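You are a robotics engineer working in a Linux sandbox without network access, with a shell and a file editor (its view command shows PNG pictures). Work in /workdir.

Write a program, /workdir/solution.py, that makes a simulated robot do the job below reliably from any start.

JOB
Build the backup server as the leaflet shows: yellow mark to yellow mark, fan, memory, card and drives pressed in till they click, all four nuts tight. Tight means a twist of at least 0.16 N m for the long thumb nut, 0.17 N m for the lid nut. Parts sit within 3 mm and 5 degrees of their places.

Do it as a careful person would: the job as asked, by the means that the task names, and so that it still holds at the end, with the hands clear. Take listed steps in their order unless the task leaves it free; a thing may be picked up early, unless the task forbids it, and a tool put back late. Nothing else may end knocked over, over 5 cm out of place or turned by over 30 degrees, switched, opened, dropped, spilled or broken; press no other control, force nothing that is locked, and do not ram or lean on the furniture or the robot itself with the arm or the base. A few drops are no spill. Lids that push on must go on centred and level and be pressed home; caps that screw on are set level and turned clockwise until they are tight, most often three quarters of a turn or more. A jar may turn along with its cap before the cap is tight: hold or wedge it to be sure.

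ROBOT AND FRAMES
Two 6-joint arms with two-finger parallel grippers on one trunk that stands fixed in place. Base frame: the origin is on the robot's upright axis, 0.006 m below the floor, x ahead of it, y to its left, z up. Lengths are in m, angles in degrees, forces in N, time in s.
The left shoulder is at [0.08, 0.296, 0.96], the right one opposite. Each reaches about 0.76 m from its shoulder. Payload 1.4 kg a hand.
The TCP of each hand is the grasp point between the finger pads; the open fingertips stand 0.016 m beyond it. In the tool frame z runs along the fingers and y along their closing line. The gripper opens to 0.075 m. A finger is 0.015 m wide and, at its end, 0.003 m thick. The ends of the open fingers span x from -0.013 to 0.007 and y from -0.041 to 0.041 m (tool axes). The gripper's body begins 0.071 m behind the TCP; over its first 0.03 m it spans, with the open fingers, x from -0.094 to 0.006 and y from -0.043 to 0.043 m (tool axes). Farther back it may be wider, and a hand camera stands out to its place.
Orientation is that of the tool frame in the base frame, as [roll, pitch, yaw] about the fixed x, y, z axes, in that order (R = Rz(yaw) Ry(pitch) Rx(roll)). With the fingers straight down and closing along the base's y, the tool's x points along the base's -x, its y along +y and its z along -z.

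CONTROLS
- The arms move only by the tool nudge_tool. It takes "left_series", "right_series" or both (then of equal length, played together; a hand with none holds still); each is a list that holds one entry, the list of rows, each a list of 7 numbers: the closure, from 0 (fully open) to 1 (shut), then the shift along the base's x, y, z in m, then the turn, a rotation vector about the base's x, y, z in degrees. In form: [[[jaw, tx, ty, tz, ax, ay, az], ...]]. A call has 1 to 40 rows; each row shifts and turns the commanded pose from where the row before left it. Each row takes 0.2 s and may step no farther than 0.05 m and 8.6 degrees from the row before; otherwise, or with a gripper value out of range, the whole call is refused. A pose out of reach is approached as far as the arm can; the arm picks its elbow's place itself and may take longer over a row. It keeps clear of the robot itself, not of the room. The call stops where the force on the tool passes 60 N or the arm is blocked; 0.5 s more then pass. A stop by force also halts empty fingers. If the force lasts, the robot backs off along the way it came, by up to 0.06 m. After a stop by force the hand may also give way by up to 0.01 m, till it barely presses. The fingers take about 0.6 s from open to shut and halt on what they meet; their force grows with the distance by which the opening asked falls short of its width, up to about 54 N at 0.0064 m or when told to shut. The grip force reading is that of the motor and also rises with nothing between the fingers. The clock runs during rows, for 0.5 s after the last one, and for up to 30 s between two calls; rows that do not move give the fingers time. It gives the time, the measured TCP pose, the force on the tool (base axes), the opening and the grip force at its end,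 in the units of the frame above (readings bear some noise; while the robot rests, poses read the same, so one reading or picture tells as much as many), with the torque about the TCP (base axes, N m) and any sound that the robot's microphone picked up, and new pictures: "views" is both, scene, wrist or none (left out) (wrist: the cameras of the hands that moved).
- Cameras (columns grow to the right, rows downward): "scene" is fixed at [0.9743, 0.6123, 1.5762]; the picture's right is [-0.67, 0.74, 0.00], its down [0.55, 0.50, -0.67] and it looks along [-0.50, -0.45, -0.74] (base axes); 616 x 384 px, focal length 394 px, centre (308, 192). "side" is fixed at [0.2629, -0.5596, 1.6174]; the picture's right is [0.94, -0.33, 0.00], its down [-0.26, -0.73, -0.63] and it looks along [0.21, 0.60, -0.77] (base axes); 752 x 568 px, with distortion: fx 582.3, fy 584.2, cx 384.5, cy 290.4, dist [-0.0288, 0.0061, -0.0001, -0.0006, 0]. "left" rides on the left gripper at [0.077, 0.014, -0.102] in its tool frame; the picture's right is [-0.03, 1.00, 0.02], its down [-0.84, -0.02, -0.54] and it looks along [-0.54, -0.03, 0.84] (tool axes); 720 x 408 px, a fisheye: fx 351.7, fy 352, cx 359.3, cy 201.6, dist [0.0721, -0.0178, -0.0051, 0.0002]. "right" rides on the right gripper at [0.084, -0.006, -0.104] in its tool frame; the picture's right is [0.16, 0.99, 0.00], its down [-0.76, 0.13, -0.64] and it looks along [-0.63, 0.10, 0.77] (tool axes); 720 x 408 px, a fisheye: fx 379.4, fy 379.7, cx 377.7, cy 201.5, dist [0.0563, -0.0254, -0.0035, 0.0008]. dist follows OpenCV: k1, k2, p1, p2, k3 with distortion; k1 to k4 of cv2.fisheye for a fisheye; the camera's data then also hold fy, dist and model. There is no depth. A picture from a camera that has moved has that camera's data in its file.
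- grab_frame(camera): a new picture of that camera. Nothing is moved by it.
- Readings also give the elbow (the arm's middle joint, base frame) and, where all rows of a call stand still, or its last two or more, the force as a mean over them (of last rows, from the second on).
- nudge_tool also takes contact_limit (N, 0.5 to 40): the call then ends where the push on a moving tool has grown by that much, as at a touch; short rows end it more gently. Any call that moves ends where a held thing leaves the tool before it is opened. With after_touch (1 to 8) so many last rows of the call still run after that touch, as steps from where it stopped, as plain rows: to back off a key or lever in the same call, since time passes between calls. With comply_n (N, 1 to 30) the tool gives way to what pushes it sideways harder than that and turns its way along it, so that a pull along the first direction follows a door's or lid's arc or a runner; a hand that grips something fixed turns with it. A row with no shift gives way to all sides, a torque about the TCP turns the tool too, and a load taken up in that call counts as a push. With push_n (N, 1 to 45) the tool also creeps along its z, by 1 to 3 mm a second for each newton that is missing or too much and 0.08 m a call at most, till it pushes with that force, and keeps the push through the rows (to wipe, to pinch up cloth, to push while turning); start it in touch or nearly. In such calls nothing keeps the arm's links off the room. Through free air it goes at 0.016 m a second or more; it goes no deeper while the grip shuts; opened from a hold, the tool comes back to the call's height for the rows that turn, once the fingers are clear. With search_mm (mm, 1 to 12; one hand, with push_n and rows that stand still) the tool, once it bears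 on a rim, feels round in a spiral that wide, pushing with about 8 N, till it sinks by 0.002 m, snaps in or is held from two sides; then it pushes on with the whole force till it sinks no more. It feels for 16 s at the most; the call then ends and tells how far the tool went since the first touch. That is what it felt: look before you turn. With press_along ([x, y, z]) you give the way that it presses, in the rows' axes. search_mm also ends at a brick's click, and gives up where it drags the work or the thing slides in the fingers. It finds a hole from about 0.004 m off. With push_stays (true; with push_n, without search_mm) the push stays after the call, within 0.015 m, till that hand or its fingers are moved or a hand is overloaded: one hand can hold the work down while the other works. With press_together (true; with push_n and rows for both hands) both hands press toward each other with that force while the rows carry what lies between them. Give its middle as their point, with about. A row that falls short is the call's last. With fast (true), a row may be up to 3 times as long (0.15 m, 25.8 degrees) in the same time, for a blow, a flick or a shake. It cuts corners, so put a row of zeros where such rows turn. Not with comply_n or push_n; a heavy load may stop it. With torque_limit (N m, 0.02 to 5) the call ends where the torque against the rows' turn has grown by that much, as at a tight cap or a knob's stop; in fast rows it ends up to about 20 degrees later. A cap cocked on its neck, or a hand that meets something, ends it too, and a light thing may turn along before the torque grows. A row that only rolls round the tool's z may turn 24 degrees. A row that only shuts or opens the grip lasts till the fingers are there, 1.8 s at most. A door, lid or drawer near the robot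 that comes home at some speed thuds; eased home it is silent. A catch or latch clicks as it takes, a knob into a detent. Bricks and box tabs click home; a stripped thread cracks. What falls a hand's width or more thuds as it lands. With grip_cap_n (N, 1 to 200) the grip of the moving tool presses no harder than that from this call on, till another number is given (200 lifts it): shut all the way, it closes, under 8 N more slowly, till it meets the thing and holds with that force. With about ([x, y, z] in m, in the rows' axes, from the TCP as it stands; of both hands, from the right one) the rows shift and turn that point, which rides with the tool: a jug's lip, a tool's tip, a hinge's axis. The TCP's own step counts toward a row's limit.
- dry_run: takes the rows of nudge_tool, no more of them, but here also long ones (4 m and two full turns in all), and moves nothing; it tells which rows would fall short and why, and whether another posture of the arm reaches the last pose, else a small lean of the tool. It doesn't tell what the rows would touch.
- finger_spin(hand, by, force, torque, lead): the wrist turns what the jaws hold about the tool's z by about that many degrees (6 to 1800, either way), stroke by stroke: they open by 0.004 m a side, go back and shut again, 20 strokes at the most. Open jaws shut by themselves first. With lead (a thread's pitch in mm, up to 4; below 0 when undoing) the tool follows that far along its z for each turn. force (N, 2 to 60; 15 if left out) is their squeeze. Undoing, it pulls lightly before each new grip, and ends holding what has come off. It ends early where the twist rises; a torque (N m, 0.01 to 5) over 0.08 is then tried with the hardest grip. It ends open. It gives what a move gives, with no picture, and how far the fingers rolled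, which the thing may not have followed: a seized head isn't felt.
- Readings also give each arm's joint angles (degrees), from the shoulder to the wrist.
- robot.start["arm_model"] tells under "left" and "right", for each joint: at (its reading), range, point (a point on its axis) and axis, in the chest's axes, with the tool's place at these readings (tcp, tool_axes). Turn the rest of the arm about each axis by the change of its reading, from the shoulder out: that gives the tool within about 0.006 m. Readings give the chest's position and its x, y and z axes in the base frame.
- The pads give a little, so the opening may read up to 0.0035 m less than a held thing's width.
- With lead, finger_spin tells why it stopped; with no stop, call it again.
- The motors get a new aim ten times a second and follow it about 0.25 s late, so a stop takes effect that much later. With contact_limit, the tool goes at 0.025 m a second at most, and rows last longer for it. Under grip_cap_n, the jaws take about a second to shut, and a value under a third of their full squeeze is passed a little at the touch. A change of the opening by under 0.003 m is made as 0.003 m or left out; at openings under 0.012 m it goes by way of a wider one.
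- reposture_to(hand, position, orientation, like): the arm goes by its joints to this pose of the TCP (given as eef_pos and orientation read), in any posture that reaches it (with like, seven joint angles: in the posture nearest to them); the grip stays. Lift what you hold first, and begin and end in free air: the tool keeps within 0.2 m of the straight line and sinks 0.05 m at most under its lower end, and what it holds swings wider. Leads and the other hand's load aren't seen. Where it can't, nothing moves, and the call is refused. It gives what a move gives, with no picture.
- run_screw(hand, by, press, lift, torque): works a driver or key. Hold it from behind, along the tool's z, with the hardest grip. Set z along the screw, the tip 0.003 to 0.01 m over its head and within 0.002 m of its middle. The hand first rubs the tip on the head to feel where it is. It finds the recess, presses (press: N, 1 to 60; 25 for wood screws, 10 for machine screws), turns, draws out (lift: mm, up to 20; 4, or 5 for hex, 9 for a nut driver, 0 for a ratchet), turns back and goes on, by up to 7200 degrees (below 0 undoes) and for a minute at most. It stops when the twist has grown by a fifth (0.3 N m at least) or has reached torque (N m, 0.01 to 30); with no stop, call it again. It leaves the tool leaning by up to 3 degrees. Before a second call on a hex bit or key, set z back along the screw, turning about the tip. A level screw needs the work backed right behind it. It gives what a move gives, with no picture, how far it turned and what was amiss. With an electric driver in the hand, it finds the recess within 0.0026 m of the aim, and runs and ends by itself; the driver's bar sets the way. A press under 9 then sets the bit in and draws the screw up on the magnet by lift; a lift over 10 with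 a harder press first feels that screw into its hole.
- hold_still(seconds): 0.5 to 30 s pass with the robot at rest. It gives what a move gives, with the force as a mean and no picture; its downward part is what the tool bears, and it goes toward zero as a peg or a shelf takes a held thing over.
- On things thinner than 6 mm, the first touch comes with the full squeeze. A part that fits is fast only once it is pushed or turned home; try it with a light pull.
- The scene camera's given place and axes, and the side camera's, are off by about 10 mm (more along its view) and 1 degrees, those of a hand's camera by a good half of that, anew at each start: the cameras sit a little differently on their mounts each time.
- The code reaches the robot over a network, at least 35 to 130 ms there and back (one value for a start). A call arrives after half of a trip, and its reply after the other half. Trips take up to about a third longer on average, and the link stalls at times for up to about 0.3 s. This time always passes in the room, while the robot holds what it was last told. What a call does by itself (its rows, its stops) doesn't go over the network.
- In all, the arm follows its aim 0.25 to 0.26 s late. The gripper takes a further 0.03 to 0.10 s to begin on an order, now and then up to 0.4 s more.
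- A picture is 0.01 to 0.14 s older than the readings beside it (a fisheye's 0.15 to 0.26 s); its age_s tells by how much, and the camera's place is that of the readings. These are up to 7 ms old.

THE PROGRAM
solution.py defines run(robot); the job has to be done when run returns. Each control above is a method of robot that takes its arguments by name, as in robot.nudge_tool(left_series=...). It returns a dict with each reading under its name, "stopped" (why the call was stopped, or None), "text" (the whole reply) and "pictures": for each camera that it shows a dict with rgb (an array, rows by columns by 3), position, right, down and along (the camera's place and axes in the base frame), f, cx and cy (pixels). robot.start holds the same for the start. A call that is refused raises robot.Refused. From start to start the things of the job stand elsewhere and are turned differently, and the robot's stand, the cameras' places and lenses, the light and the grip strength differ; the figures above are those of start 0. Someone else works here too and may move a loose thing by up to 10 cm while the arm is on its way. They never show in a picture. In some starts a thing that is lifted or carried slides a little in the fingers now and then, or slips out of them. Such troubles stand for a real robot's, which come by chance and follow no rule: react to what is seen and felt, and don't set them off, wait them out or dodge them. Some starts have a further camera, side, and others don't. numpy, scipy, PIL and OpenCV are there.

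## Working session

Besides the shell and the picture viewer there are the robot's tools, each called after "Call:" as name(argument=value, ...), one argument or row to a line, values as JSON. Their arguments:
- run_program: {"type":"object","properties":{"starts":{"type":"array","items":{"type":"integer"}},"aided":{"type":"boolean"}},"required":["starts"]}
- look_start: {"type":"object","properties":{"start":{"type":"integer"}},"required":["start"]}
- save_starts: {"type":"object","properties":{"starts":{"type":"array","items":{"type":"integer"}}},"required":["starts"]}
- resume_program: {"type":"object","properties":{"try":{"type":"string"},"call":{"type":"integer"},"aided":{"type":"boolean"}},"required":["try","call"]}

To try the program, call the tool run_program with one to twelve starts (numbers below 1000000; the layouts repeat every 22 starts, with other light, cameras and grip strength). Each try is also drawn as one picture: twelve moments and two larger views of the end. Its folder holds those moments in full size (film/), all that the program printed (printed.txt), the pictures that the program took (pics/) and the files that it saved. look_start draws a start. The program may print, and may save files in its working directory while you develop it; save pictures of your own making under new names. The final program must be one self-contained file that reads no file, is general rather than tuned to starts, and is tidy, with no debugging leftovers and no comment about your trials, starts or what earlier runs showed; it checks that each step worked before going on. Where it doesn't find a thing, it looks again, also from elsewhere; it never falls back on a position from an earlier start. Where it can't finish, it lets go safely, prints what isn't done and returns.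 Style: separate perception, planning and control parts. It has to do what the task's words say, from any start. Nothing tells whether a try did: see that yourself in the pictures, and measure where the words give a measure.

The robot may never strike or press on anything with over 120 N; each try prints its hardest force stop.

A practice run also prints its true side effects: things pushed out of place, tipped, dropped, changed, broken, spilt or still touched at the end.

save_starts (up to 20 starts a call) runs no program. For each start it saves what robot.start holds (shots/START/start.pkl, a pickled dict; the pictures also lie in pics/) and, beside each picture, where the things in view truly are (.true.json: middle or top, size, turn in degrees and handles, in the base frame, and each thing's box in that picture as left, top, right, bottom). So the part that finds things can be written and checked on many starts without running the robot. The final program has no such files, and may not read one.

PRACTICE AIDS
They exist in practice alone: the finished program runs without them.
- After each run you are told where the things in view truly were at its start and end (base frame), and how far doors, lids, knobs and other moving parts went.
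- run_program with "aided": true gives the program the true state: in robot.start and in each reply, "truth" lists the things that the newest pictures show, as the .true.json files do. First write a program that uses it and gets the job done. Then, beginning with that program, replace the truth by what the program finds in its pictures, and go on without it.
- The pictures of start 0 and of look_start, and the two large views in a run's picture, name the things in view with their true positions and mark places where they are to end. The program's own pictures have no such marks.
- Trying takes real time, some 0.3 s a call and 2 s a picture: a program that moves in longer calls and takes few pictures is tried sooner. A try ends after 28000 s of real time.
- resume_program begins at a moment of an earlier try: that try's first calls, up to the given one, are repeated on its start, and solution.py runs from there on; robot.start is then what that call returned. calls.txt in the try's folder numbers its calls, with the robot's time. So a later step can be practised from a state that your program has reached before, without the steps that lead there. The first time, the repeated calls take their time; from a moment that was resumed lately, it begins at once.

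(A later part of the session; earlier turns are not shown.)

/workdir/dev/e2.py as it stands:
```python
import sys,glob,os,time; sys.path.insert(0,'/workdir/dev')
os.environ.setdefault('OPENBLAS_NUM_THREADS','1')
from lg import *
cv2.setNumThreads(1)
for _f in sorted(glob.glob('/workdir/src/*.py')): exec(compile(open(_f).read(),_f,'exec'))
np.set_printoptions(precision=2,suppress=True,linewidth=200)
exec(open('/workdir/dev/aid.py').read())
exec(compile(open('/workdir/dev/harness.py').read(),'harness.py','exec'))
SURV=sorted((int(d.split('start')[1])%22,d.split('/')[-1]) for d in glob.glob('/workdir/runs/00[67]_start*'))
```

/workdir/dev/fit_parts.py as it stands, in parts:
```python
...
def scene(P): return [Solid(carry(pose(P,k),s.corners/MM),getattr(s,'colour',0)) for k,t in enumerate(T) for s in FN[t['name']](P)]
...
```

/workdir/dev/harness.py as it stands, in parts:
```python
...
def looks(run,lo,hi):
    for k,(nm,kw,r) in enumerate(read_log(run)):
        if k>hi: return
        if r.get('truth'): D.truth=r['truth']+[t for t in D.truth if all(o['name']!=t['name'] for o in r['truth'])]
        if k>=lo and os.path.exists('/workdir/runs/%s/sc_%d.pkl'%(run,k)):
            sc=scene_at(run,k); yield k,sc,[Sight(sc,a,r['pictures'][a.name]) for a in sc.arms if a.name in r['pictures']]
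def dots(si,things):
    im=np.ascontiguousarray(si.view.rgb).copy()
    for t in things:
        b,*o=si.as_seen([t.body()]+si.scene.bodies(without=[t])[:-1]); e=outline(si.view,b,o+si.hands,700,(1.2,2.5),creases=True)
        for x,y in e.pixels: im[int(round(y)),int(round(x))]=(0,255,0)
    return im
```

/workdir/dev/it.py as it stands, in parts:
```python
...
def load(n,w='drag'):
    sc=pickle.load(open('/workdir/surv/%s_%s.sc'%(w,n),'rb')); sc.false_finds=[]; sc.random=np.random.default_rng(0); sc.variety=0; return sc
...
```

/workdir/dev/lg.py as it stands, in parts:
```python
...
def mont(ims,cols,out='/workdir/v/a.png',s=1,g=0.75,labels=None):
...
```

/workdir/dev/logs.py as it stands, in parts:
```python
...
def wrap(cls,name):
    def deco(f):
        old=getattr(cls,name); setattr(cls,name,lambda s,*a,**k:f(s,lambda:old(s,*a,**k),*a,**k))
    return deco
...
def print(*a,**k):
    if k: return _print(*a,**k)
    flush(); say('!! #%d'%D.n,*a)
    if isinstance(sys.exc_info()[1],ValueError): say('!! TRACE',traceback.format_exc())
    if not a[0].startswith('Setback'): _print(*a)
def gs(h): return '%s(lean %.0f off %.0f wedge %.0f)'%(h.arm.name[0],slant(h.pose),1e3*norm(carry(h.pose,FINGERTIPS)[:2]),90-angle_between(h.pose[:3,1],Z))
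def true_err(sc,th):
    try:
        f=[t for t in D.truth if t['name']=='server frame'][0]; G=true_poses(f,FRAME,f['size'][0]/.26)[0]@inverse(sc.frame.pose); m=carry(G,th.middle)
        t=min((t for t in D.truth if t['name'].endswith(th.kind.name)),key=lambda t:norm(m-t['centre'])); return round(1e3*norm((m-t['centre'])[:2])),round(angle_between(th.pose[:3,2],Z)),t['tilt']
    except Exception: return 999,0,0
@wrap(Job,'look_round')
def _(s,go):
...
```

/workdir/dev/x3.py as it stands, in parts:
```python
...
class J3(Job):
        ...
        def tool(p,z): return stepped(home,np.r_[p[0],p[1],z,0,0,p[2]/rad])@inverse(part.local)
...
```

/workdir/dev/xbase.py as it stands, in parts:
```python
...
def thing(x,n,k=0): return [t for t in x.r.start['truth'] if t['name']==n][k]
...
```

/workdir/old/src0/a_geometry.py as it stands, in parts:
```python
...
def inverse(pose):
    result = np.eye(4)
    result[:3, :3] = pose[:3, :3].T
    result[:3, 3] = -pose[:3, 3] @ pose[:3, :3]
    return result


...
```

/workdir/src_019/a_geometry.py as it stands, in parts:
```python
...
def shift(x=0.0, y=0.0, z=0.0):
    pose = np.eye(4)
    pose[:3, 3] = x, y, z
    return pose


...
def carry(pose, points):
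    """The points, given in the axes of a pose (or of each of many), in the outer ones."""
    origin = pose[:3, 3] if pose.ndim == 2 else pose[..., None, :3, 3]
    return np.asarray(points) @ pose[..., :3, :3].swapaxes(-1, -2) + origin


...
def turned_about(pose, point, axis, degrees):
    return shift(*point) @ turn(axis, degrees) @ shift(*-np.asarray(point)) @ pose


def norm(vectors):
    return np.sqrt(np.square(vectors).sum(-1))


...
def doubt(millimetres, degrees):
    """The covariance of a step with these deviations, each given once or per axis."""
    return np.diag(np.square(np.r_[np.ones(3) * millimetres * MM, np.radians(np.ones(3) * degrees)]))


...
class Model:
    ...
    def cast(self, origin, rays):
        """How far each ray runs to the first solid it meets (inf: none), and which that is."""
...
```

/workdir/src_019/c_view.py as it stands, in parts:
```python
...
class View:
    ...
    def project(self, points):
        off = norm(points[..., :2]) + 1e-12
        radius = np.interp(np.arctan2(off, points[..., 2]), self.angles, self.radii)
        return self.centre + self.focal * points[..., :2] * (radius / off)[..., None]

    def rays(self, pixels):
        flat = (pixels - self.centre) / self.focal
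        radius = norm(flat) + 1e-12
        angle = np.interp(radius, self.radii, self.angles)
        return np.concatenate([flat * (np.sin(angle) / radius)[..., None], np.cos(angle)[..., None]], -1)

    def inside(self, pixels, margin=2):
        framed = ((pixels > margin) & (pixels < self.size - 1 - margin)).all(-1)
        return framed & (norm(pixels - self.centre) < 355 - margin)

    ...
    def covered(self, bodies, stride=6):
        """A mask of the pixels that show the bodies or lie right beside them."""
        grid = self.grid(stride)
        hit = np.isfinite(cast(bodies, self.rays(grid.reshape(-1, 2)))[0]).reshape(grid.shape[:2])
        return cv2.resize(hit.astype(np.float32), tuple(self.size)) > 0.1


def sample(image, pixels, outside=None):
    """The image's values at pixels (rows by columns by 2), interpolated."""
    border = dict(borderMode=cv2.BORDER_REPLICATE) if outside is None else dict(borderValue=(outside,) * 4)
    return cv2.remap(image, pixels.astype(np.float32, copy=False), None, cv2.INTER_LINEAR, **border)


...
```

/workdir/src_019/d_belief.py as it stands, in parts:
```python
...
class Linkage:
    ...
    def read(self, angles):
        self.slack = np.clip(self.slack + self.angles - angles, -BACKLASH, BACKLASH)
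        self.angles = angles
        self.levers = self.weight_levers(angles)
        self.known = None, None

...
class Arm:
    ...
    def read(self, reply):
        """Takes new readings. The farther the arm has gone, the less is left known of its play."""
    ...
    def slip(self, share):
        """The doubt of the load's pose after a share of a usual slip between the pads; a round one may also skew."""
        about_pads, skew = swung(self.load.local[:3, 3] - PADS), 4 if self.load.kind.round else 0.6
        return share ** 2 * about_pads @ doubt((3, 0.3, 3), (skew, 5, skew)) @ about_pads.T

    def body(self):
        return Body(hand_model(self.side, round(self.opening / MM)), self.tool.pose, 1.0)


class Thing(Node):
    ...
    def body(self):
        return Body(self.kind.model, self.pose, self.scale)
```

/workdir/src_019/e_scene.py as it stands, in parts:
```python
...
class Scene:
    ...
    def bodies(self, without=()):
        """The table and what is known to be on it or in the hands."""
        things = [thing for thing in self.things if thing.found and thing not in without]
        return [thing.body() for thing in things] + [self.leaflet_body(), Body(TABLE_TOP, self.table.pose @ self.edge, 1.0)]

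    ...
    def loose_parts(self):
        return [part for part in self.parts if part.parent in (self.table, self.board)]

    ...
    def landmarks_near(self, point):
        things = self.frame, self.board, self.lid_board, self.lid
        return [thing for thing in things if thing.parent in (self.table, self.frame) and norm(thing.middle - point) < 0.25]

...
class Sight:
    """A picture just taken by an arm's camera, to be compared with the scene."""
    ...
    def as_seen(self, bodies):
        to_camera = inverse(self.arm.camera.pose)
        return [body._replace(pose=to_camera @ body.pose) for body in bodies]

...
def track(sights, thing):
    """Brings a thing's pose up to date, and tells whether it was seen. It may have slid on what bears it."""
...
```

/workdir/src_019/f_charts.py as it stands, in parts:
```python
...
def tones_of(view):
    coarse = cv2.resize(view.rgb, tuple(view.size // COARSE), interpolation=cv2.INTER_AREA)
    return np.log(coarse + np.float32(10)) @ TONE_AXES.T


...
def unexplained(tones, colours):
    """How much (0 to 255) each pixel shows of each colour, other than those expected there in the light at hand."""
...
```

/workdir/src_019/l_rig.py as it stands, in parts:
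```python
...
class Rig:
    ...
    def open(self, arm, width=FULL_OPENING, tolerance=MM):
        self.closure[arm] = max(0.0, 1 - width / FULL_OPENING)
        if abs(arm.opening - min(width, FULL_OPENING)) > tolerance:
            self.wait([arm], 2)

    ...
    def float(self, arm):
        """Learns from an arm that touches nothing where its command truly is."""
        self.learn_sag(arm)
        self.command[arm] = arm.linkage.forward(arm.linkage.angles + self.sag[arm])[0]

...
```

```bash
cd /workdir/dev; cat harness.py lg.py aid.py | cut -c1-260; cat dv.py ps.py ac.py | cut -c1-260; du -sh ../runs; df -h /workdir | tail -1
```

```text
# dev harness: logging robot, aided acquisition, checkpoints
PART_KINDS=tuple(s.kind for s in SEATS)
import pickle,time,traceback,copyreg,sys,types
_mod=types.ModuleType('sol'); _mod.__dict__.update({k:v for k,v in globals().items() if isinstance(v,type)}); sys.modules['sol']=_mod
for _k,_v in list(globals().items()):
    if isinstance(_v,type) and _v.__module__ in(__name__,'builtins','sol') and _k==_v.__name__: _v.__module__='sol'
def _kind(n): return [v for v in globals().values() if isinstance(v,Kind) and v.name==n][0]
_kind.__module__='sol'; _mod._kind=_kind
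Kind.__reduce__=lambda s:(_kind,(s.name,))
class D: truth=[]; n=0; t=0; quiet=False
def say(*a):
    with open('say.txt','a') as f: print(*a,file=f)
class LogRobot:
    def __init__(s,robot):
        s.robot=robot; s.start=robot.start; s.Refused=robot.Refused; s.f=open('log.pk','wb'); s.note('start',{},robot.start)
    def note(s,name,kw,r):
        pickle.dump((name,kw,r),s.f); s.f.flush(); D.t=r.get('t',D.t); D.last=r
        if r.get('truth'): D.truth=r['truth']+[t for t in D.truth if sum(o['name']==t['name'] for o in r['truth'])<sum(k.name==t['name'] for k in PART_KINDS+(FRAME,))+(t['name'].endswith('board')) and not any(o['name']==t['name'] and norm(np.array(o['centre'])
    def __getattr__(s,name):
        def f(**kw):
            r=getattr(s.robot,name)(**kw); D.n+=1; s.note(name,kw,r)
            ex=[l for l in r['text'].split('\n') if not l.startswith(('t:','left_','right_','left joints allow','right joints allow','chest','stops so far','stopped'))]
            if (ex or r.get('stopped')) and name!='grab_frame': say('   #%d'%D.n,name,r.get('stopped'),'|',' / '.join(ex)[:400])
            return r
        return f
def true_rel(scene,th):
    """true middle of a thing in the frame's axes (nominal mm), yaw, tilt"""
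    f=[t for t in D.truth if t['name']=='server frame'][0]; s0=f['size'][0]/.26
    t=min((t for t in D.truth if t['name']==th.kind.name),key=lambda t:norm(th.middle-t['centre']))
    p=carry(inverse(true_poses(f,FRAME,s0)[0]),t['centre'])/s0
    return np.r_[(p-turn(Z,t['yaw']-f['yaw'])[:3,:3]@th.kind.model.middle)*1000,wrapped(t['yaw']-f['yaw']),t['tilt']]
def checkpoint(obj,name):
    pickle.dump((obj,D.truth),open('ck_%s_%d.pkl'%(name,D.n),'wb')); say('== checkpoint',name,'call',D.n,'t',D.t,'cpu %.0f'%time.process_time())
Rig.__getstate__=lambda s:{k:v for k,v in s.__dict__.items() if k!='robot'}
def read_log(run):
    with open('/workdir/runs/%s/log.pk'%run,'rb') as f:
        while True:
            try: yield pickle.load(f)
            except Exception: return
class FakeRobot:
    """kinematics only"""
    class Refused(Exception): pass
    def __init__(s,scene):
        s.p={a.name:a.reading.copy() for a in scene.arms}; s.w={a.name:a.opening for a in scene.arms}; s.t=0; s.start=s.reply()
    def reply(s):
        from scipy.spatial.transform import Rotation as Ro
        r=dict(t=s.t,stopped=None,text='t:',pictures={})
        for h,p in s.p.items(): r.update({h+'_eef_pos':p[:3,3].tolist(),h+'_orientation':Ro.from_matrix(p[:3,:3]).as_euler('xyz',degrees=True),h+'_grip_width':s.w[h],h+'_ft_force':[0,0,0],h+'_mean force':[0,0,0],h+'_wrist_torque':[0,0,0],h+'_gripper_force':0})
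        return r
    def nudge_tool(s,**kw):
        k=3 if kw.get('fast') else 1
        for h in s.p:
            for row in kw.get(h+'_series',[[]])[0]:
                row=np.array(row); assert norm(row[1:4])<=.05*k and norm(row[4:])<=8.6*k and 0<=row[0]<=1,row
                s.p[h]=stepped(s.p[h],np.r_[row[1:4],np.radians(row[4:])]); s.w[h]=max(.075*(1-row[0]),getattr(D,'width',.01)*(row[0]==1)); s.t+=.2
        s.t+=.6; return s.reply()
    def finger_spin(s,**kw): return s.reply()
def restore(path):
    j,D.truth=pickle.load(open(glob.glob('/workdir/runs/'+path)[0],'rb')); return j
def scene_at(run,n):
    sc=pickle.load(open('/workdir/runs/%s/sc_%d.pkl'%(run,n),'rb'))
    for a in sc.arms:
        if not hasattr(a.linkage,'tilt'): a.linkage.tilt=Numbers(sc.belief,[0,0],[.01,.01]); a.linkage.slack=np.zeros(6)
    return sc
def looks(run,lo,hi):
    for k,(nm,kw,r) in enumerate(read_log(run)):
        if k>hi: return
        if r.get('truth'): D.truth=r['truth']+[t for t in D.truth if all(o['name']!=t['name'] for o in r['truth'])]
        if k>=lo and os.path.exists('/workdir/runs/%s/sc_%d.pkl'%(run,k)):
            sc=scene_at(run,k); yield k,sc,[Sight(sc,a,r['pictures'][a.name]) for a in sc.arms if a.name in r['pictures']]
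def dots(si,things):
    im=np.ascontiguousarray(si.view.rgb).copy()
    for t in things:
        b,*o=si.as_seen([t.body()]+si.scene.bodies(without=[t])[:-1]); e=outline(si.view,b,o+si.hands,700,(1.2,2.5),creases=True)
        for x,y in e.pixels: im[int(round(y)),int(round(x))]=(0,255,0)
    return im
import pickle,numpy as np,cv2
def load(p): return pickle.load(open(f'/workdir/runs/{p}/log.pkl','rb'))
def pics(L,tags):
    return [(i,h,r['pictures'][h],r) for i,(t,r,c) in enumerate(L) if t in tags for h in r['pictures'] if h in('left','right')]
def mont(ims,cols,out='/workdir/v/a.png',s=1,g=0.75,labels=None):
    ims=[cv2.resize(i,None,fx=s,fy=s,interpolation=cv2.INTER_CUBIC if s>1 else cv2.INTER_AREA) for i in ims]
    ims=[(255*(i/255.)**g).astype(np.uint8) for i in ims]
    if labels:
        for i,l in zip(ims,labels): cv2.putText(i,str(l),(3,14),0,0.5,(255,255,0),1)
    h=max(i.shape[0] for i in ims); w=max(i.shape[1] for i in ims); rows=(len(ims)+cols-1)//cols
    o=np.zeros((rows*h,cols*w,3),np.uint8)
    for k,i in enumerate(ims): o[k//cols*h:k//cols*h+i.shape[0],k%cols*w:k%cols*w+i.shape[1]]=i
    cv2.imwrite(out,o[...,::-1])
def sb(a,b):
    s=step_between(a,b); return np.r_[s[:3]*1000,np.degrees(s[3:])]
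def overlay(sight,things=None,k=2,g=0.6,roi=None,hands=False):
    v=sight.view; sc=sight.scene
    im=cv2.resize((255*(v.rgb/255.)**g).astype(np.uint8),None,fx=k,fy=k,interpolation=cv2.INTER_CUBIC); allp=[]
    B=sight.as_seen(sc.bodies()+[a.body() for a in sc.arms])
    for b in sight.as_seen([t.body() for t in (things or sc.things) if t.found]+[sight.arm.body()]*hands):
        m=b.model; eye=inverse(b.pose)[:3,3]/b.scale; fa=np.einsum('nfk,nk->nf',m.normals,eye-m.points)>0
        sel=(fa[:,0]!=fa[:,1]); P=carry(b.pose,m.points[sel]*b.scale)
        P=P[cast(B,unit(P))[0]>norm(P)-.001]; p=v.project(P); p=p[v.inside(p)]; allp.append(p)
        for u,w in ((p+.5)*k-.5).round().astype(int): im[w:w+1+(k>2),u:u+1+(k>2)]=(255,0,255)
    if roi is not None and len(allp[0]):
        c=((allp[0].min(0)+allp[0].max(0))/2*k).astype(int); h=np.array(roi)//2; c=np.clip(c,h,np.array(im.shape[1::-1])-h)
        im=im[c[1]-h[1]:c[1]+h[1],c[0]-h[0]:c[0]+h[0]].copy()
    return im
def true_poses(t,kind,scale):
    """candidate poses from a truth record"""
    R=[turn(Z,t['yaw'])]
    if t['tilt']>45: R=[turn(Z,a)@turn(Y,b) for a in range(0,360,30) for b in ((90,) if kind.round else (90,-90))]
    return [shift(*t['centre'])@r@shift(*-kind.model.middle*scale) for r in R]
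def truth_of(scene,truth):
    out={}
    for th in scene.things:
        c=[t for t in truth if t['name']in(th.kind.name,'server '+th.kind.name) and not any(t is o for o in out.values())]
        if c: out[th]=c[0]
    return out
def all_truth(L):
    out=[]
    for e in L:
        for t in e[1].get('truth',[]):
            if not any(o['name']==t['name'] and norm(np.array(o['centre'])-t['centre'])<.012 for o in out): out.append(t)
    return out
# dv.py RUN start:call[:kindword] ... zoomed crops with the belief before the look
from e2 import *
ims=[];L=[]
for a in sys.argv[2:]:
    s,n,*w=a.split(':')
    for k,sc,S in looks('%s_start%s'%(sys.argv[1],s),int(n),int(n)):
        for t in sc.landmarks(): track(S,t)
        P=[t for t in sc.things if t.found and t.kind.name.endswith(w[0].replace('_',' '))] if w else [a.load for a in sc.arms if a.load]
        for si in S:
            p=min(P,key=lambda t:min(norm(t.middle-a.tool.pose[:3,3]) for a in sc.arms))
            c=carry(inverse(si.arm.camera.pose),p.middle); x,y=si.view.project(c); r=int(np.clip(1.7*360*p.kind.model.radius/norm(c),50,200))
            im=cv2.getRectSubPix(dots(si,[p]),(2*r+1,2*r+1),(float(np.clip(round(x),0,719)),float(np.clip(round(y),0,407)))); ims.append(cv2.resize(im,(300,300),interpolation=cv2.INTER_CUBIC)); L.append(a+si.arm.name[0])
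mont(ims,min(len(ims),4),labels=L)
import re,glob,sys,collections
R=collections.defaultdict(list)
for f in sorted(glob.glob('/workdir/runs/%s_start*/say.txt'%sys.argv[1])):
    L=open(f).read().split('\n')
    for i,l in enumerate(L):
        m=re.match(r'\* pick #(\d+) (\w+)',l)
        if m:
            sc=[];res='?'
            for k in L[i+1:i+12]:
                if ' look ' in k and len(sc)<2:
                    q=re.findall(m[2]+r' ([\d.]+)/',k); sc.append(round(100*float(q[-1])) if q else 0)
                if 'in hand' in k: res='';break
                if k.startswith('!!'): res=f.split('start')[1][:-8]+':'+m[1]+k.split()[-1][:-1][:5]*('fingers' not in k)+'miss'*('missed' in k)+'round'*('round' in k);break
            if sc: R[m[2]].append((sc,res))
for k,v in R.items():
    g=sorted(s[0] for s,r in v if not r); print(k,len(g),'ok low',g[:12],'med',g[len(g)//2],'\n   bad',' '.join('%s%s'%(r,s) for s,r in v if r and s[0]).replace(', ','/'))
from e2 import *
exec(open('logs.py').read().split('D.o=[]')[0])
D.tr=[]
@wrap(Survey,'follow')
def _(s,go,thing,pose,lw,most):
    r=go(); D.tr.append((thing,most,r,thing.pose,thing.middle)); return r
@wrap(ColourChart,'guesses')
def _(s,go,thing,*a):
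    r=go(); D.g.setdefault(thing,r); D.chart=s; return r
@wrap(TopView,'matches')
def _(s,go,*a): D.top=s; return go()
def err(sc,th,pose,mid,T,ref):
    G=true_poses([t for t in T if t['name']=='server frame'][0],FRAME,1)[0]@inverse(sc.frame.pose); pose=G@pose; mid=carry(G,mid)
    c=[t for t in T if t['name'].endswith(th.kind.name)]; t=min(c,key=lambda t:norm(mid-t['centre'])); d=norm((mid-t['centre'])[:2])*1e3
    R=[x for x in ref.things if x.kind is th.kind and x.found and norm(x.middle-t['centre'])<.025]
    return d,th.kind.apart(pose,R[0].pose if R and t['tilt']>3 else turn(Z,t['yaw']))
def one(f):
    L,ref=pickle.load(open(f,'rb')); T=all_truth([(0,r) for r in L]); t0=time.process_time(); D.tr=[]; D.g={}
    sc=Scene(L[0]); S=Survey(sc,L); S.find_frame(); S.find_workplace(); t1=time.process_time()
    if os.environ.get('W')!='1': S.find_parts()
    o='%s cpu %.0f+%.0f'%(f[-7:-4],t1-t0,time.process_time()-t1); st={}
    for th in sc.things:
        if not any(t[0] is th for t in D.tr) and th not in D.g: continue
        D.g.setdefault(th,[(0,th.pose)])
        d,a=err(sc,th,th.pose,th.middle,T,ref) if th.found else (999,0)
        if d>12+8*(th is sc.lid_board) or a>9:
            o+='\n   %s %.0fmm %.0f° | '%(th.kind.name,d,a)+' '.join('%.2f:%.0f/%.0f'%(r,*err(sc,th,p,m,T,ref)) for t,n,r,p,m in D.tr if t is th)[:50]+' | g '+' '.join('%.2f:%.0f/%.0f'%(r,*err(sc,th,p,carry(p,th.kind.model.middle),T,ref)) for r,p in D.g[th][:3
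        else: st.setdefault(th.kind.name,[]).append((d,a,max(r for t,n,r,_,_ in D.tr if t is th),D.g[th][0][0],sum(t[0] is th for t in D.tr)))
    pickle.dump(sc,open('/workdir/surv/found_%s.sc'%f[-7:-4],'wb'))
    im=(100+100*D.top.relief@inverse(TONE_AXES).T).clip(0,255).astype(np.uint8); px=lambda P:((P[:,1::-1]-CHART[0,0,1::-1])/CELL).astype(np.int32)
    im[abs(sc.overhang(CHART))<.002]=255,0,0
    for b in sc.bodies()[:-1]: cv2.polylines(im,[cv2.convexHull(px(carry(b.pose,b.model.corners*b.scale)))],True,(255,255,0))
    return o,st,im[::-1,::-1].copy()
if __name__=='__main__':
    from multiprocessing import Pool
    fs=sorted(f for a in sys.argv[1:] for f in glob.glob('/workdir/surv/%s.pkl'%a)); ST={}; ims=[]
    with Pool(2) as p:
        for o,st,im in p.imap(one,fs):
            print(o,end='\n' if '\n' in o else '; ',flush=True); ims.append(im)
            for k,v in st.items(): ST.setdefault(k,[]).extend(v)
    print()
    for k,v in ST.items(): v=np.array(v); print('%-15s'%k,len(v),'d %.1f a %.1f/%.1f fit %.2f/%.2f col %.2f/%.2f n %.1f'%(v[:,0].mean(),v[:,1].mean(),v[:,1].max(),v[:,2].mean(),v[:,2].min(),v[:,3].mean(),v[:,3].min(),v[:,4].mean()))
    mont(ims,4,labels=[f[-7:-4] for f in fs],g=1)
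27G	../runs
/dev/vda        252G   30G   52G  37% /
```

```bash
cd /workdir/dev; cat > mk.py <<'E'
# dataset of close looks: (run,k,scene pickle bytes,pictures,part index,state,truth err,greys)
from e2 import *
exec(open('logs.py').read().split("@wrap(Job,'look_round')")[0].split("def gs(h)")[1].split('\n',1)[1])
def one(run):
    out=[];G={'left':[],'right':[]};last=None;cnt=0
    for k,sc,S in looks(run,0,9999):
        for si in S:
            if len(G[si.arm.name])<25: G[si.arm.name].append(np.median(tones_of(si.view)[si.view.covered(si.as_seen([si.arm.body()]))[::3,::3]],0))
        P=[a.load for a in sc.arms if a.load]; st='hand%d'%len(S)
        if not P:
            P=sorted([p for p in sc.loose_parts() if norm(p.middle-carry(S[0].arm.tool.pose,.04*Z))<.06],key=lambda p:norm(p.middle-carry(S[0].arm.tool.pose,.04*Z))); st='rest'
        if not P: continue
        key=(sc.parts.index(P[0]),st); cnt=cnt+1 if key==last else 0; last=key
        if cnt>(0 if st!='hand2' else 1): continue
        out.append([run,k,pickle.dumps(sc),[(si.arm.name,si.view) for si in S],key[0],st,true_err(sc,P[0])])
    pickle.dump((out,{h:np.median(g,0) for h,g in G.items()}),open('/workdir/ds/%s.pkl'%run,'wb')); return run,len(out)
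if __name__=='__main__':
    from multiprocessing import Pool
    os.makedirs('/workdir/ds',exist_ok=True)
    with Pool(2) as p: print(p.map(one,[d.split('/')[-1] for a in sys.argv[1:] for d in sorted(glob.glob('/workdir/runs/%s_start*'%a))],1))
E
time python mk.py 018 019; cat ../src/d_belief.py | sed -n 60,272p
```

```text
[('018_start100', 69), ('018_start104', 75), ('018_start105', 56), ('018_start88', 63), ('018_start89', 117), ('018_start91', 57), ('018_start94', 56), ('018_start97', 55), ('018_start98', 63), ('018_start99', 55), ('019_start112', 75), ('019_start114', 69), ('019_start117', 58), ('019_start118', 67), ('019_start125', 55), ('019_start128', 50), ('019_start129', 76), ('019_start131', 81)]
class Numbers:
    """Plain unknown numbers."""

    def __init__(self, belief, values, deviations):
        self.values = np.array(values, float)
        self.slots = belief.add(self, np.diag(np.square(deviations)))

    def move(self, step):
        self.values = self.values + step


class Node:
    """An unknown pose that rides on its parent."""

    def __init__(self, belief, parent, local, covariance):
        self.belief, self.parent, self.local = belief, parent, local
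        self.slots = belief.add(self, covariance)

    def move(self, step):
        self.local = stepped(self.local, step)

    @property
    def base(self):
        return self.parent.pose if self.parent else np.eye(4)

    @property
    def pose(self):
        return self.base @ self.local

    def slopes(self, point):
        """How a point riding on this node shifts and turns (base axes) with each unknown."""
        slopes = self.parent.slopes(point) if self.parent else np.zeros((6, len(self.belief)))
        slopes[:, self.slots] = swung(point - self.pose[:3, 3]) @ step_axes(self.base)
        return slopes

    def ride_on(self, parent, covariance):
        """Goes over to another parent where it is, give or take the covariance (that parent's axes)."""
        pose = self.pose
        slopes = step_axes(parent.pose).T @ (self.slopes(pose[:3, 3]) - parent.slopes(pose[:3, 3]))
        self.belief.restate(self.slots, slopes, covariance)
        self.parent, self.local = parent, inverse(parent.pose) @ pose

    def put(self, parent, pose, covariance):
        """Forgets what was known, and starts from this pose."""
        self.belief.restate(self.slots, np.zeros((6, len(self.belief))), covariance)
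        self.parent, self.local = parent, inverse(parent.pose) @ pose

    def loosen(self, covariance):
        self.belief.covariance[self.slots, self.slots] += covariance


UPPER_ARM, FOREARM, WRIST = 0.264, float(np.hypot(0.245, 0.06)), 0.074
LINKS = (shift(), Z), (shift(0.02), Y), (shift(z=UPPER_ARM), Y), (shift(z=FOREARM), Y), (shift(z=WRIST), X), (shift(), Z)
FLANGE_TO_TOOL = np.array([0.044, 0, 0.1662])
JOINT_LOW = np.array([-69, -60, 8, -74, -88, -117.5])
JOINT_HIGH = np.array([69, 115, 150, 101.5, 88, 117.5])
BACKLASH = np.array([0.12, 0.02, 0.02, 0.035, 0.045, 0.03])


class Linkage:
    """An arm's joints: the angles that the motors read, and by how much the true ones differ."""

    def __init__(self, belief, side):
        self.belief = belief
        self.root = np.array([0.06, 0.3 * side, 0.9599])
        self.tilt = Numbers(belief, [0, -0.8], [0.15, 0.4])
        self.offsets = Numbers(belief, [0, 0.8, 0.3, 0, 0, 0], [1.3, 0.8, 0.8, 2.5, 2, 2.5])
        self.sag = Numbers(belief, [0, 1, 0.8, 4, 4, 0], [0, 1, 1.5, 1.2, 1.8, 1])
        self.angles = self.slack = np.zeros(6)
        self.read(self.angles)

    def read(self, angles):
        self.slack = np.clip(self.slack + self.angles - angles, -BACKLASH, BACKLASH)
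        self.angles = angles
        self.levers = self.weight_levers(angles)
        self.known = None, None

    @property
    def mount(self):
        """How the whole arm is tilted about its root."""
        return stepped(shift(*self.root), np.radians([0, 0, 0, *self.tilt.values, 0])) @ shift(*-self.root)

    def forward(self, angles, mount=np.eye(4)):
        """The tool's pose at these angles (or at each row of them), and each joint's place and axis."""
        pose, joints = mount @ shift(*self.root), []
        for (link, axis), angle in zip(LINKS, angles.T):
            pose = pose @ link @ turn(axis, angle)
            joints.append((pose[..., :3, 3], pose[..., :3, :3] @ axis))
        return pose @ shift(*FLANGE_TO_TOOL), np.array(joints)

    def backward(self, poses):
        """The angles for a pose, or for each of many; the elbow's goes below 0 where it is out of reach."""
        axes = poses[..., :3, :3]
        x, y, z = np.moveaxis(poses[..., :3, 3] - axes @ FLANGE_TO_TOOL - self.root, -1, 0)
        swing = np.arctan2(y, x)
        outward = np.cos(swing) * axes[..., 0, 2] + np.sin(swing) * axes[..., 1, 2]
        sideways = np.cos(swing)[..., None] * axes[..., 1, :] - np.sin(swing)[..., None] * axes[..., 0, :]
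        pitch = np.arctan2(outward, axes[..., 2, 2]) % (2 * np.pi)
        out, up = np.hypot(x, y) - 0.02 - WRIST * np.sin(pitch), z - WRIST * np.cos(pitch)
        cosine = (out ** 2 + up ** 2 - UPPER_ARM ** 2 - FOREARM ** 2) / (2 * UPPER_ARM * FOREARM)
        elbow = np.arccos(np.clip(cosine, -1, 1))
        shoulder = np.arctan2(out, up) - np.arctan2(FOREARM * np.sin(elbow), UPPER_ARM + FOREARM * np.cos(elbow))
        return np.degrees(np.stack([swing, shoulder, elbow - np.maximum(cosine - 1, 0), pitch - shoulder - elbow,
                                    -np.arcsin(np.clip(sideways[..., 2], -1, 1)),
                                    np.arctan2(sideways[..., 0], sideways[..., 1])], -1))

    @staticmethod
    def weight_levers(angles):
        """The lever (m) of the hand's weight about each joint, less its usual one."""
        _, shoulder, elbow, wrist, lean, roll = np.moveaxis(np.radians(angles), -1, 0)
        hand = (WRIST + 0.08 * np.cos(lean)) * np.sin(shoulder + elbow + wrist)
        forearm = FOREARM * np.sin(shoulder + elbow) + 0.6 * hand
        whole = UPPER_ARM * np.sin(shoulder) + 0.7 * forearm
        return np.stack([0 * roll, whole - 0.35, forearm - 0.25, hand, -0.08 * np.sin(lean), 0 * roll], -1)

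    def angles_for(self, poses):
        """The readings at which the tool truly has these poses."""
        angles = self.backward(inverse(self.mount) @ poses) - self.offsets.values
        return angles - self.sag.values * self.weight_levers(angles)

    def truly(self, angles):
        """The tool's true pose at these readings, and each joint's place and axis."""
        return self.forward(angles + self.offsets.values + self.sag.values * self.weight_levers(angles), self.mount)

    def chain(self):
        if self.known[0] is not self.offsets.values:
            self.known = self.offsets.values, self.truly(self.angles + self.slack)
        return self.known[1]

    @property
    def pose(self):
        return self.chain()[0]

    def twists(self, point):
        """How a point riding on the tool shifts and turns for a degree of each joint."""
        places, axes = self.chain()[1].swapaxes(0, 1)
        return np.radians(np.c_[np.cross(axes, point - places), axes].T)

    def slopes(self, point):
        slopes = np.zeros((6, len(self.belief)))
        slopes[:, self.tilt.slots] = np.radians(swung(point - self.root)[:, 3:5])
        slopes[:, self.offsets.slots] = self.twists(point)
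        slopes[:, self.sag.slots] = slopes[:, self.offsets.slots] * self.levers
        return slopes


def read_pose(reply, name):
    roll, pitch, yaw = reply[name + '_orientation']
    return shift(*reply[name + '_eef_pos']) @ turn(Z, yaw) @ turn(Y, pitch) @ turn(X, roll)


class Arm:
    """One arm: its linkage, the tool with its play, and the camera on it."""

    PLAY = np.array([0.11, 0.07, 0.07, 0.12, 0.14, 0.14])

    def __init__(self, belief, name, start):
        self.belief, self.name = belief, name
        self.side = 1 if name == 'left' else -1
        self.linkage = Linkage(belief, self.side)
        self.tool = Node(belief, self.linkage, np.eye(4), doubt(0, 0))
        picture, camera = start['pictures'][name], np.eye(4)
        u, _, v = np.linalg.svd(np.array([picture['right'], picture['down'], picture['along']]).T)
        camera[:3, :3], camera[:3, 3] = u @ v, picture['position']
        mount = inverse(read_pose(start, name)) @ camera
        self.camera = Node(belief, self.tool, mount, step_axes(mount) @ doubt((4, 4, 8), 0.5) @ step_axes(mount).T)
        self.reading, self.load = np.eye(4), None
        self.read(start)

    def read(self, reply):
        """Takes new readings. The farther the arm has gone, the less is left known of its play."""
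        reading = read_pose(reply, self.name)
        step = step_between(self.reading, reading)
        self.reading, self.opening = reading, reply[self.name + '_grip_width']
        self.force, self.torque = np.array(reply[self.name + '_ft_force']), np.array(reply[self.name + '_wrist_torque'])
        self.linkage.read(self.linkage.backward(reading))
        travel = norm(step[:3]) + 0.15 * norm(step[3:])
        kept = np.exp(-travel / 0.06)
        twists = step_axes(self.linkage.pose).T @ self.linkage.twists(reading[:3, 3]) * self.PLAY
        fresh = (1 - kept ** 2) * (twists @ twists.T + doubt(0.4, 0)) + min(1, travel / MM) * doubt(0.25, 0.1)
        self.belief.restate(self.tool.slots, kept * np.eye(len(self.belief))[self.tool.slots], fresh)
        self.tool.local = stepped(np.eye(4), kept * step_between(np.eye(4), self.tool.local))

    def slip(self, share):
        """The doubt of the load's pose after a share of a usual slip between the pads; a round one may also skew."""
        about_pads, skew = swung(self.load.local[:3, 3] - PADS), 4 if self.load.kind.round else 0.6
        return share ** 2 * about_pads @ doubt((3, 0.3, 3), (skew, 5, skew)) @ about_pads.T

    def body(self):
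        return Body(hand_model(self.side, round(self.opening / MM)), self.tool.pose, 1.0)


class Thing(Node):
    """A thing on the table, in a hand or in the server."""

    def __init__(self, belief, kind, size):
        super().__init__(belief, None, np.eye(4), doubt(0, 0))
        self.kind, self.size = kind, size

    @property
    def found(self):
        return self.parent is not None

    @property
    def scale(self):
        return self.size.values[0]

    @property
    def middle(self):
        return carry(self.pose, self.kind.model.middle * self.scale)

    def body(self):
        return Body(self.kind.model, self.pose, self.scale)
real	0m9.455s
user	0m10.250s
sys	0m4.081s
```

```bash
cd /workdir/dev; cat > ds.py <<'E'
from e2 import *
def items(pat):
    for f in sorted(glob.glob('/workdir/ds/%s.pkl'%pat)):
        out,G=pickle.load(open(f,'rb'))
        for run,k,b,V,i,st,e in out:
            sc=pickle.loads(b); S=[]
            for a in sc.arms: a.grey=G[a.name]
            for h,v in V:
                si=Sight.__new__(Sight); si.scene,si.arm,si.view=sc,sc.arms[h=='right'],v; S.append(si)
            yield run,k,sc,S,sc.parts[i],st,e
def crop(si,p,n=200):
    c=carry(inverse(si.arm.camera.pose),p.middle); x,y=si.view.project(c); r=int(np.clip(1.7*360*p.kind.model.radius/norm(c),40,200))
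    return cv2.resize(cv2.getRectSubPix(dots(si,[p]),(2*r+1,2*r+1),(float(np.clip(round(x),0,719)),float(np.clip(round(y),0,407)))),(n,n),interpolation=cv2.INTER_AREA if 2*r>n else cv2.INTER_CUBIC)
E
cat > q1.py <<'E'
from ds import *
ims=[];L=[]
for run,k,sc,S,p,st,e in items('*'):
    if e[0]>8 or abs(e[1]-e[2])>20 or (run[-3:]=='114' and 1017<k<1150):
        for t in sc.landmarks_near(p.middle): 
            if t is not p: track(S,t)
        ok=track(S,p); ims.append(crop(S[-1],p,150)); L.append('%s:%d%s%d'%(run[9:],k,st[0],ok))
print(len(ims)); mont(ims[:70],10,labels=L)
E
python q1.py
```

```text
196
```

View /workdir/v/a.png

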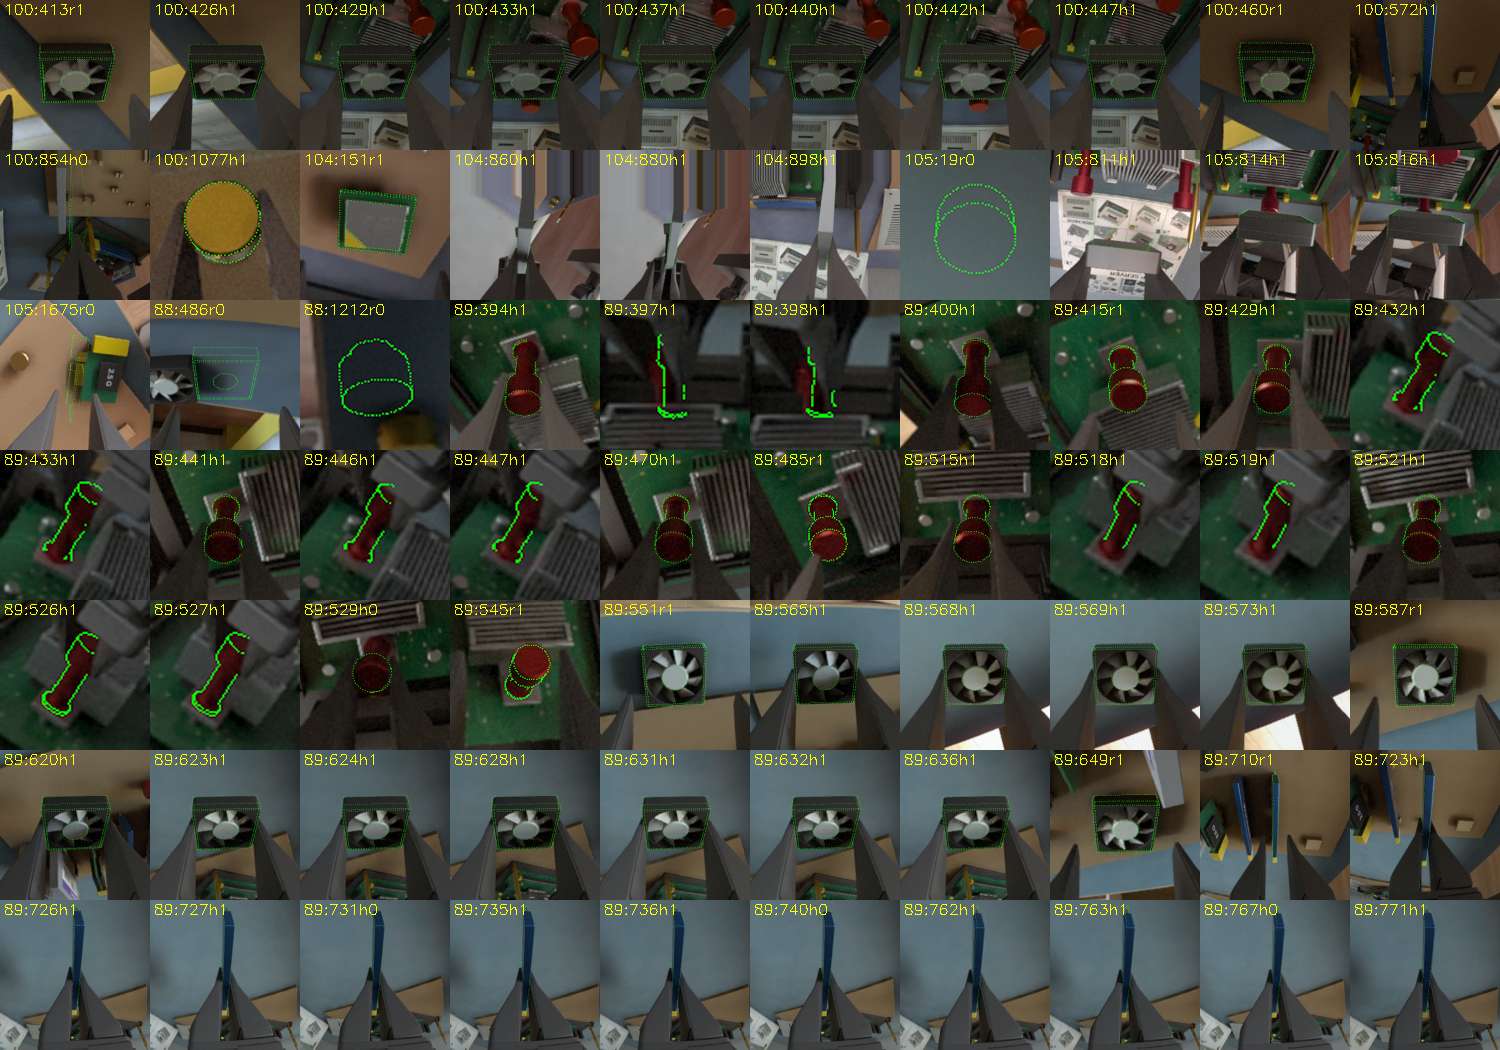

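```bash
cd /workdir/dev; cat > q1.py <<'E'
from ds import *
ims=[];L=[]
R={'114':[(1010,1100),(1150,1300)],'128':[(715,780)],'131':[(378,400),(865,900),(1370,1480)],'118':[(700,770)]}
for run,k,sc,S,p,st,e in items('019*'):
    if any(a<=k<=b for a,b in R.get(run[9:],[])):
        for t in sc.landmarks_near(p.middle): 
            if t is not p: track(S,t)
        ok=track(S,p); ims.append(crop(S[-1],p,170)); L.append('%s:%d%s%d'%(run[9:],k,st[0],ok))
print(len(ims)); mont(ims[:48],8,labels=L)
E
python q1.py
```

```text
31
```

View /workdir/v/a.png

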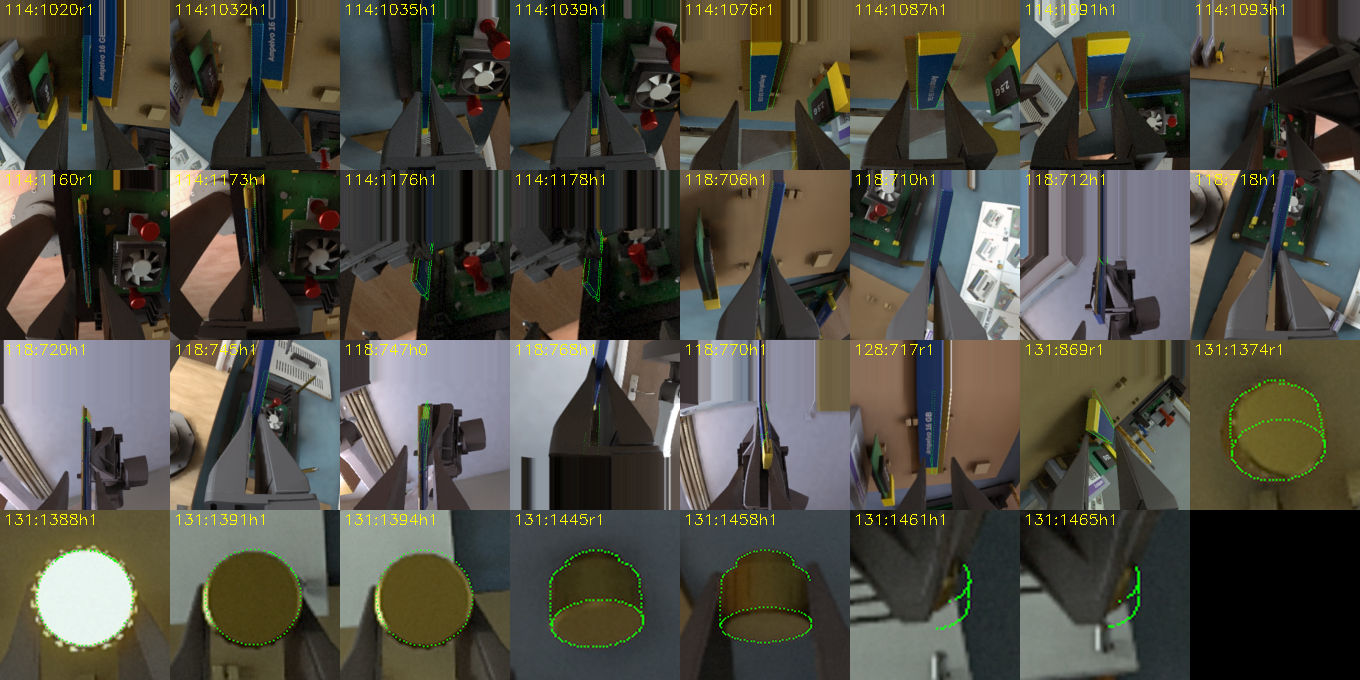

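```bash
cd /workdir/dev; cat > q2.py <<'E'
from ds import *
TELL={PROCESSOR:(GREEN,YELLOW),THUMB_NUT:(RED,),MEMORY:(BLUE,YELLOW),CARD:(GREEN,YELLOW),DRIVE:(PURPLE,)}
WINDOW=np.stack(np.meshgrid(*[np.linspace(-1,1,56)]*2),-1)
def overlap(si,thing,pose,show=False):
    body,*others=si.as_seen([thing.body()]+si.scene.bodies(without=[thing])); body=body._replace(pose=pose); v=si.view
    P=carry(pose,thing.kind.model.corners*thing.scale); px=v.project(P); pad=0.02*v.focal[0]/norm(P).mean()
    lo,hi=np.maximum(px.min(0)-pad,0),np.minimum(px.max(0)+pad,v.size-1)
    if (hi-lo).min()<8: return 0,0,0
    G=(lo+hi)/2+WINDOW*(hi-lo)/2; rays=v.rays(G).reshape(-1,3)
    d0,c0=(a.reshape(G.shape[:2]) for a in cast(others+si.hands,rays)[:2]); d1,c1=(a.reshape(G.shape[:2]) for a in cast([body],rays)[:2])
    tones=np.log(sample(v.rgb,G)+np.float32(10))@TONE_AXES.T-si.arm.grey
    cols=list(TELL[thing.kind]); ev=unexplained(tones.astype(np.float32),c0)[...,cols]/255*v.inside(G)[...,None]
    cl=(c1[...,None]==cols)&((d1<d0+.004)&v.inside(G))[...,None]
    if show: return sample(v.rgb,G),ev.max(-1),cl.any(-1)
    return (ev*cl).sum(),cl.sum(),ev.sum()
def one(f):
    R=[]
    for run,k,sc,S,p,st,e in items(f):
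        if p.kind not in TELL: continue
        for t in sc.landmarks_near(p.middle): track(S,t)
        ok=track(S,p)
        for si in S:
            f=si.fit(p); t=time.process_time(); o=overlap(si,p,f.pose); t=time.process_time()-t
            if o[1]: R.append((run[9:],k,short_(p),st,si.arm.load is p,f.score,f.count,o,t,overlap(si,p,f.pose,True)))
    return R
short_=lambda p:p.kind.name.split()[-1][:5]
if __name__=='__main__':
    from multiprocessing import Pool
    with Pool(2) as P: R=sum(P.map(one,[f.split('/')[-1][:-4] for f in sorted(glob.glob('/workdir/ds/*.pkl'))],1),[])
    pickle.dump(R,open('/workdir/v/R.pkl','wb'))
    for kd in sorted({r[2] for r in R}):
        for nm,sel in ('rest',lambda r:r[3]=='rest'),('own',lambda r:r[4]),('other',lambda r:r[3]!='rest' and not r[4]):
            Q=[r for r in R if r[2]==kd and sel(r)]; d=np.array([2*r[7][0]/(r[7][1]+r[7][2]) for r in Q]); i=np.argsort(d)
            print(kd,nm,len(Q),np.percentile(d,[10,25,50,75]),' '.join('%s:%d %.2f/%.2f'%(Q[j][0],Q[j][1],d[j],Q[j][5]) for j in i[:6*(nm=='rest')]))
    print(np.mean([r[8] for r in R]))
E
time python q2.py
```

```text
card rest 20 [0.25 0.65 0.72 0.83] 128:1676 0.00/0.14 105:1675 0.01/0.21 94:608 0.28/0.14 88:810 0.52/0.69 100:729 0.61/0.66 97:683 0.66/0.67
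card own 86 [0.41 0.53 0.69 0.78] 
card other 68 [0.53 0.63 0.74 0.81] 
drive rest 28 [0.   0.   0.03 0.16] 100:876 0.00/0.83 104:933 0.00/0.74 88:910 0.00/0.95 91:801 0.00/0.88 89:1112 0.00/0.67 91:839 0.00/0.99
drive own 78 [0.   0.   0.01 0.15] 
drive other 59 [0.2  0.38 0.54 0.68] 
modul rest 43 [0.56 0.82 0.89 0.92] 114:997 0.00/0.18 89:789 0.01/0.22 89:868 0.20/0.10 114:1160 0.53/0.78 128:664 0.55/0.78 128:717 0.60/0.73
modul own 147 [0.67 0.84 0.9  0.92] 
modul other 120 [0.46 0.68 0.8  0.85] 
nut rest 55 [0.78 0.93 0.95 0.97] 105:214 0.37/0.00 128:251 0.44/0.44 131:361 0.51/0.33 98:241 0.67/0.74 98:449 0.71/0.77 128:280 0.72/0.98
nut own 142 [0.84 0.91 0.94 0.96] 
nut other 82 [0.78 0.84 0.89 0.92] 
proce rest 23 [0.41 0.8  0.84 0.86] 104:478 0.00/1.00 104:478 0.03/0.85 104:245 0.32/0.99 94:49 0.76/0.91 114:105 0.78/0.99 118:181 0.79/0.99
proce own 51 [0.55 0.61 0.7  0.76] 
proce other 32 [0.22 0.35 0.44 0.49] 
0.009404184554158415
real	3m3.123s
user	5m45.636s
sys	0m1.326s
```

```bash
cd /workdir/dev; grep -n "def turned_about" -A4 ../src/*.py; cat > q3.py <<'E'
from q2 import *
AL=[(X,0),(X,90),(X,-90),(X,180),(Y,90),(Y,-90),(Y,180),(Z,180)]; N='0 x+ x- xx y+ y- yy zz'.split()
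def one(f):
    R=[]
    for run,k,sc,S,p,st,e in items(f):
        if p.kind is LID or st=='hand2': continue
        for t in sc.landmarks_near(p.middle) if st=='rest' else []: track(S,t)
        loc=p.local; row=[]
        for ax,an in AL:
            if st!='rest' and abs(an)==90: row.append((0,0)); continue
            p.local=loc; low=lambda:carry(p.pose,p.kind.model.corners*p.scale)[:,2].min(); l0=low()
            p.local=loc@turned_about(np.eye(4),(np.array(p.kind.pinches[0].middle)*MM if p.kind in(MEMORY,LID_NUT) else p.kind.model.middle)*p.scale,ax,an)
            if st=='rest': p.local=shift(z=l0-low())@p.local
            f=S[0].fit(p,AT_REST if st=='rest' else S[0].arm.slip(1)+doubt(1,0)); o=overlap(S[0],p,f.pose) if p.kind in TELL else (0,1,1)
            row.append((f.score*(f.count>20),2*o[0]/(o[1]+o[2]+1)))
        R.append((run[9:],k,short_(p),st,np.array(row)))
    return R
if __name__=='__main__':
    from multiprocessing import Pool
    with Pool(2) as P: R=sum(P.map(one,[f.split('/')[-1][:-4] for f in sorted(glob.glob('/workdir/ds/*.pkl'))],1),[])
    pickle.dump(R,open('/workdir/v/R3.pkl','wb')); print(len(R))
    for r in sorted(R,key=lambda r:r[2:4]):
        a=r[4]; j=1+a[1:,0].argmax()
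        if a[j,0]>a[0,0]+.02 and a[j,0]>.5 and not(j==7 and r[2] in('nut','fan','sink','drive')): print(*r[:4],a[0],N[j],a[j])
E
time python q3.py
```

```text
../src/a_geometry.py:73:def turned_about(pose, point, axis, degrees):
../src/a_geometry.py-74-    return shift(*point) @ turn(axis, degrees) @ shift(*-np.asarray(point)) @ pose
../src/a_geometry.py-75-
../src/a_geometry.py-76-
../src/a_geometry.py-77-def norm(vectors):multiprocessing.pool.RemoteTraceback: 
"""
Traceback (most recent call last):
  File "/workdir/dev/q3.py", line 14, in one
    f=S[0].fit(p,AT_REST if st=='rest' else S[0].arm.slip(1)+doubt(1,0)); o=overlap(S[0],p,f.pose) if p.kind in TELL else (0,1,1)
                                            ~~~~~~~~~~~~~^^^
  File "/workdir/src/d_belief.py", line 245, in slip
    about_pads, skew = swung(self.load.local[:3, 3] - PADS), 4 if self.load.kind.round else 0.6
                             ^^^^^^^^^^^^^^^
AttributeError: 'NoneType' object has no attribute 'local'
"""

The above exception was the direct cause of the following exception:

Traceback (most recent call last):
  File "/workdir/dev/q3.py", line 20, in <module>
    with Pool(2) as P: R=sum(P.map(one,[f.split('/')[-1][:-4] for f in sorted(glob.glob('/workdir/ds/*.pkl'))],1),[])
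                             ~~~~~^^^^^^^^^^^^^^^^^^^^^^^^^^^^^^^^^^^^^^^^^^^^^^^^^^^^^^^^^^^^^^^^^^^^^^^^^^^^^^^
AttributeError: 'NoneType' object has no attribute 'local'

real	1m8.518s
user	2m10.036s
sys	0m1.137s
```

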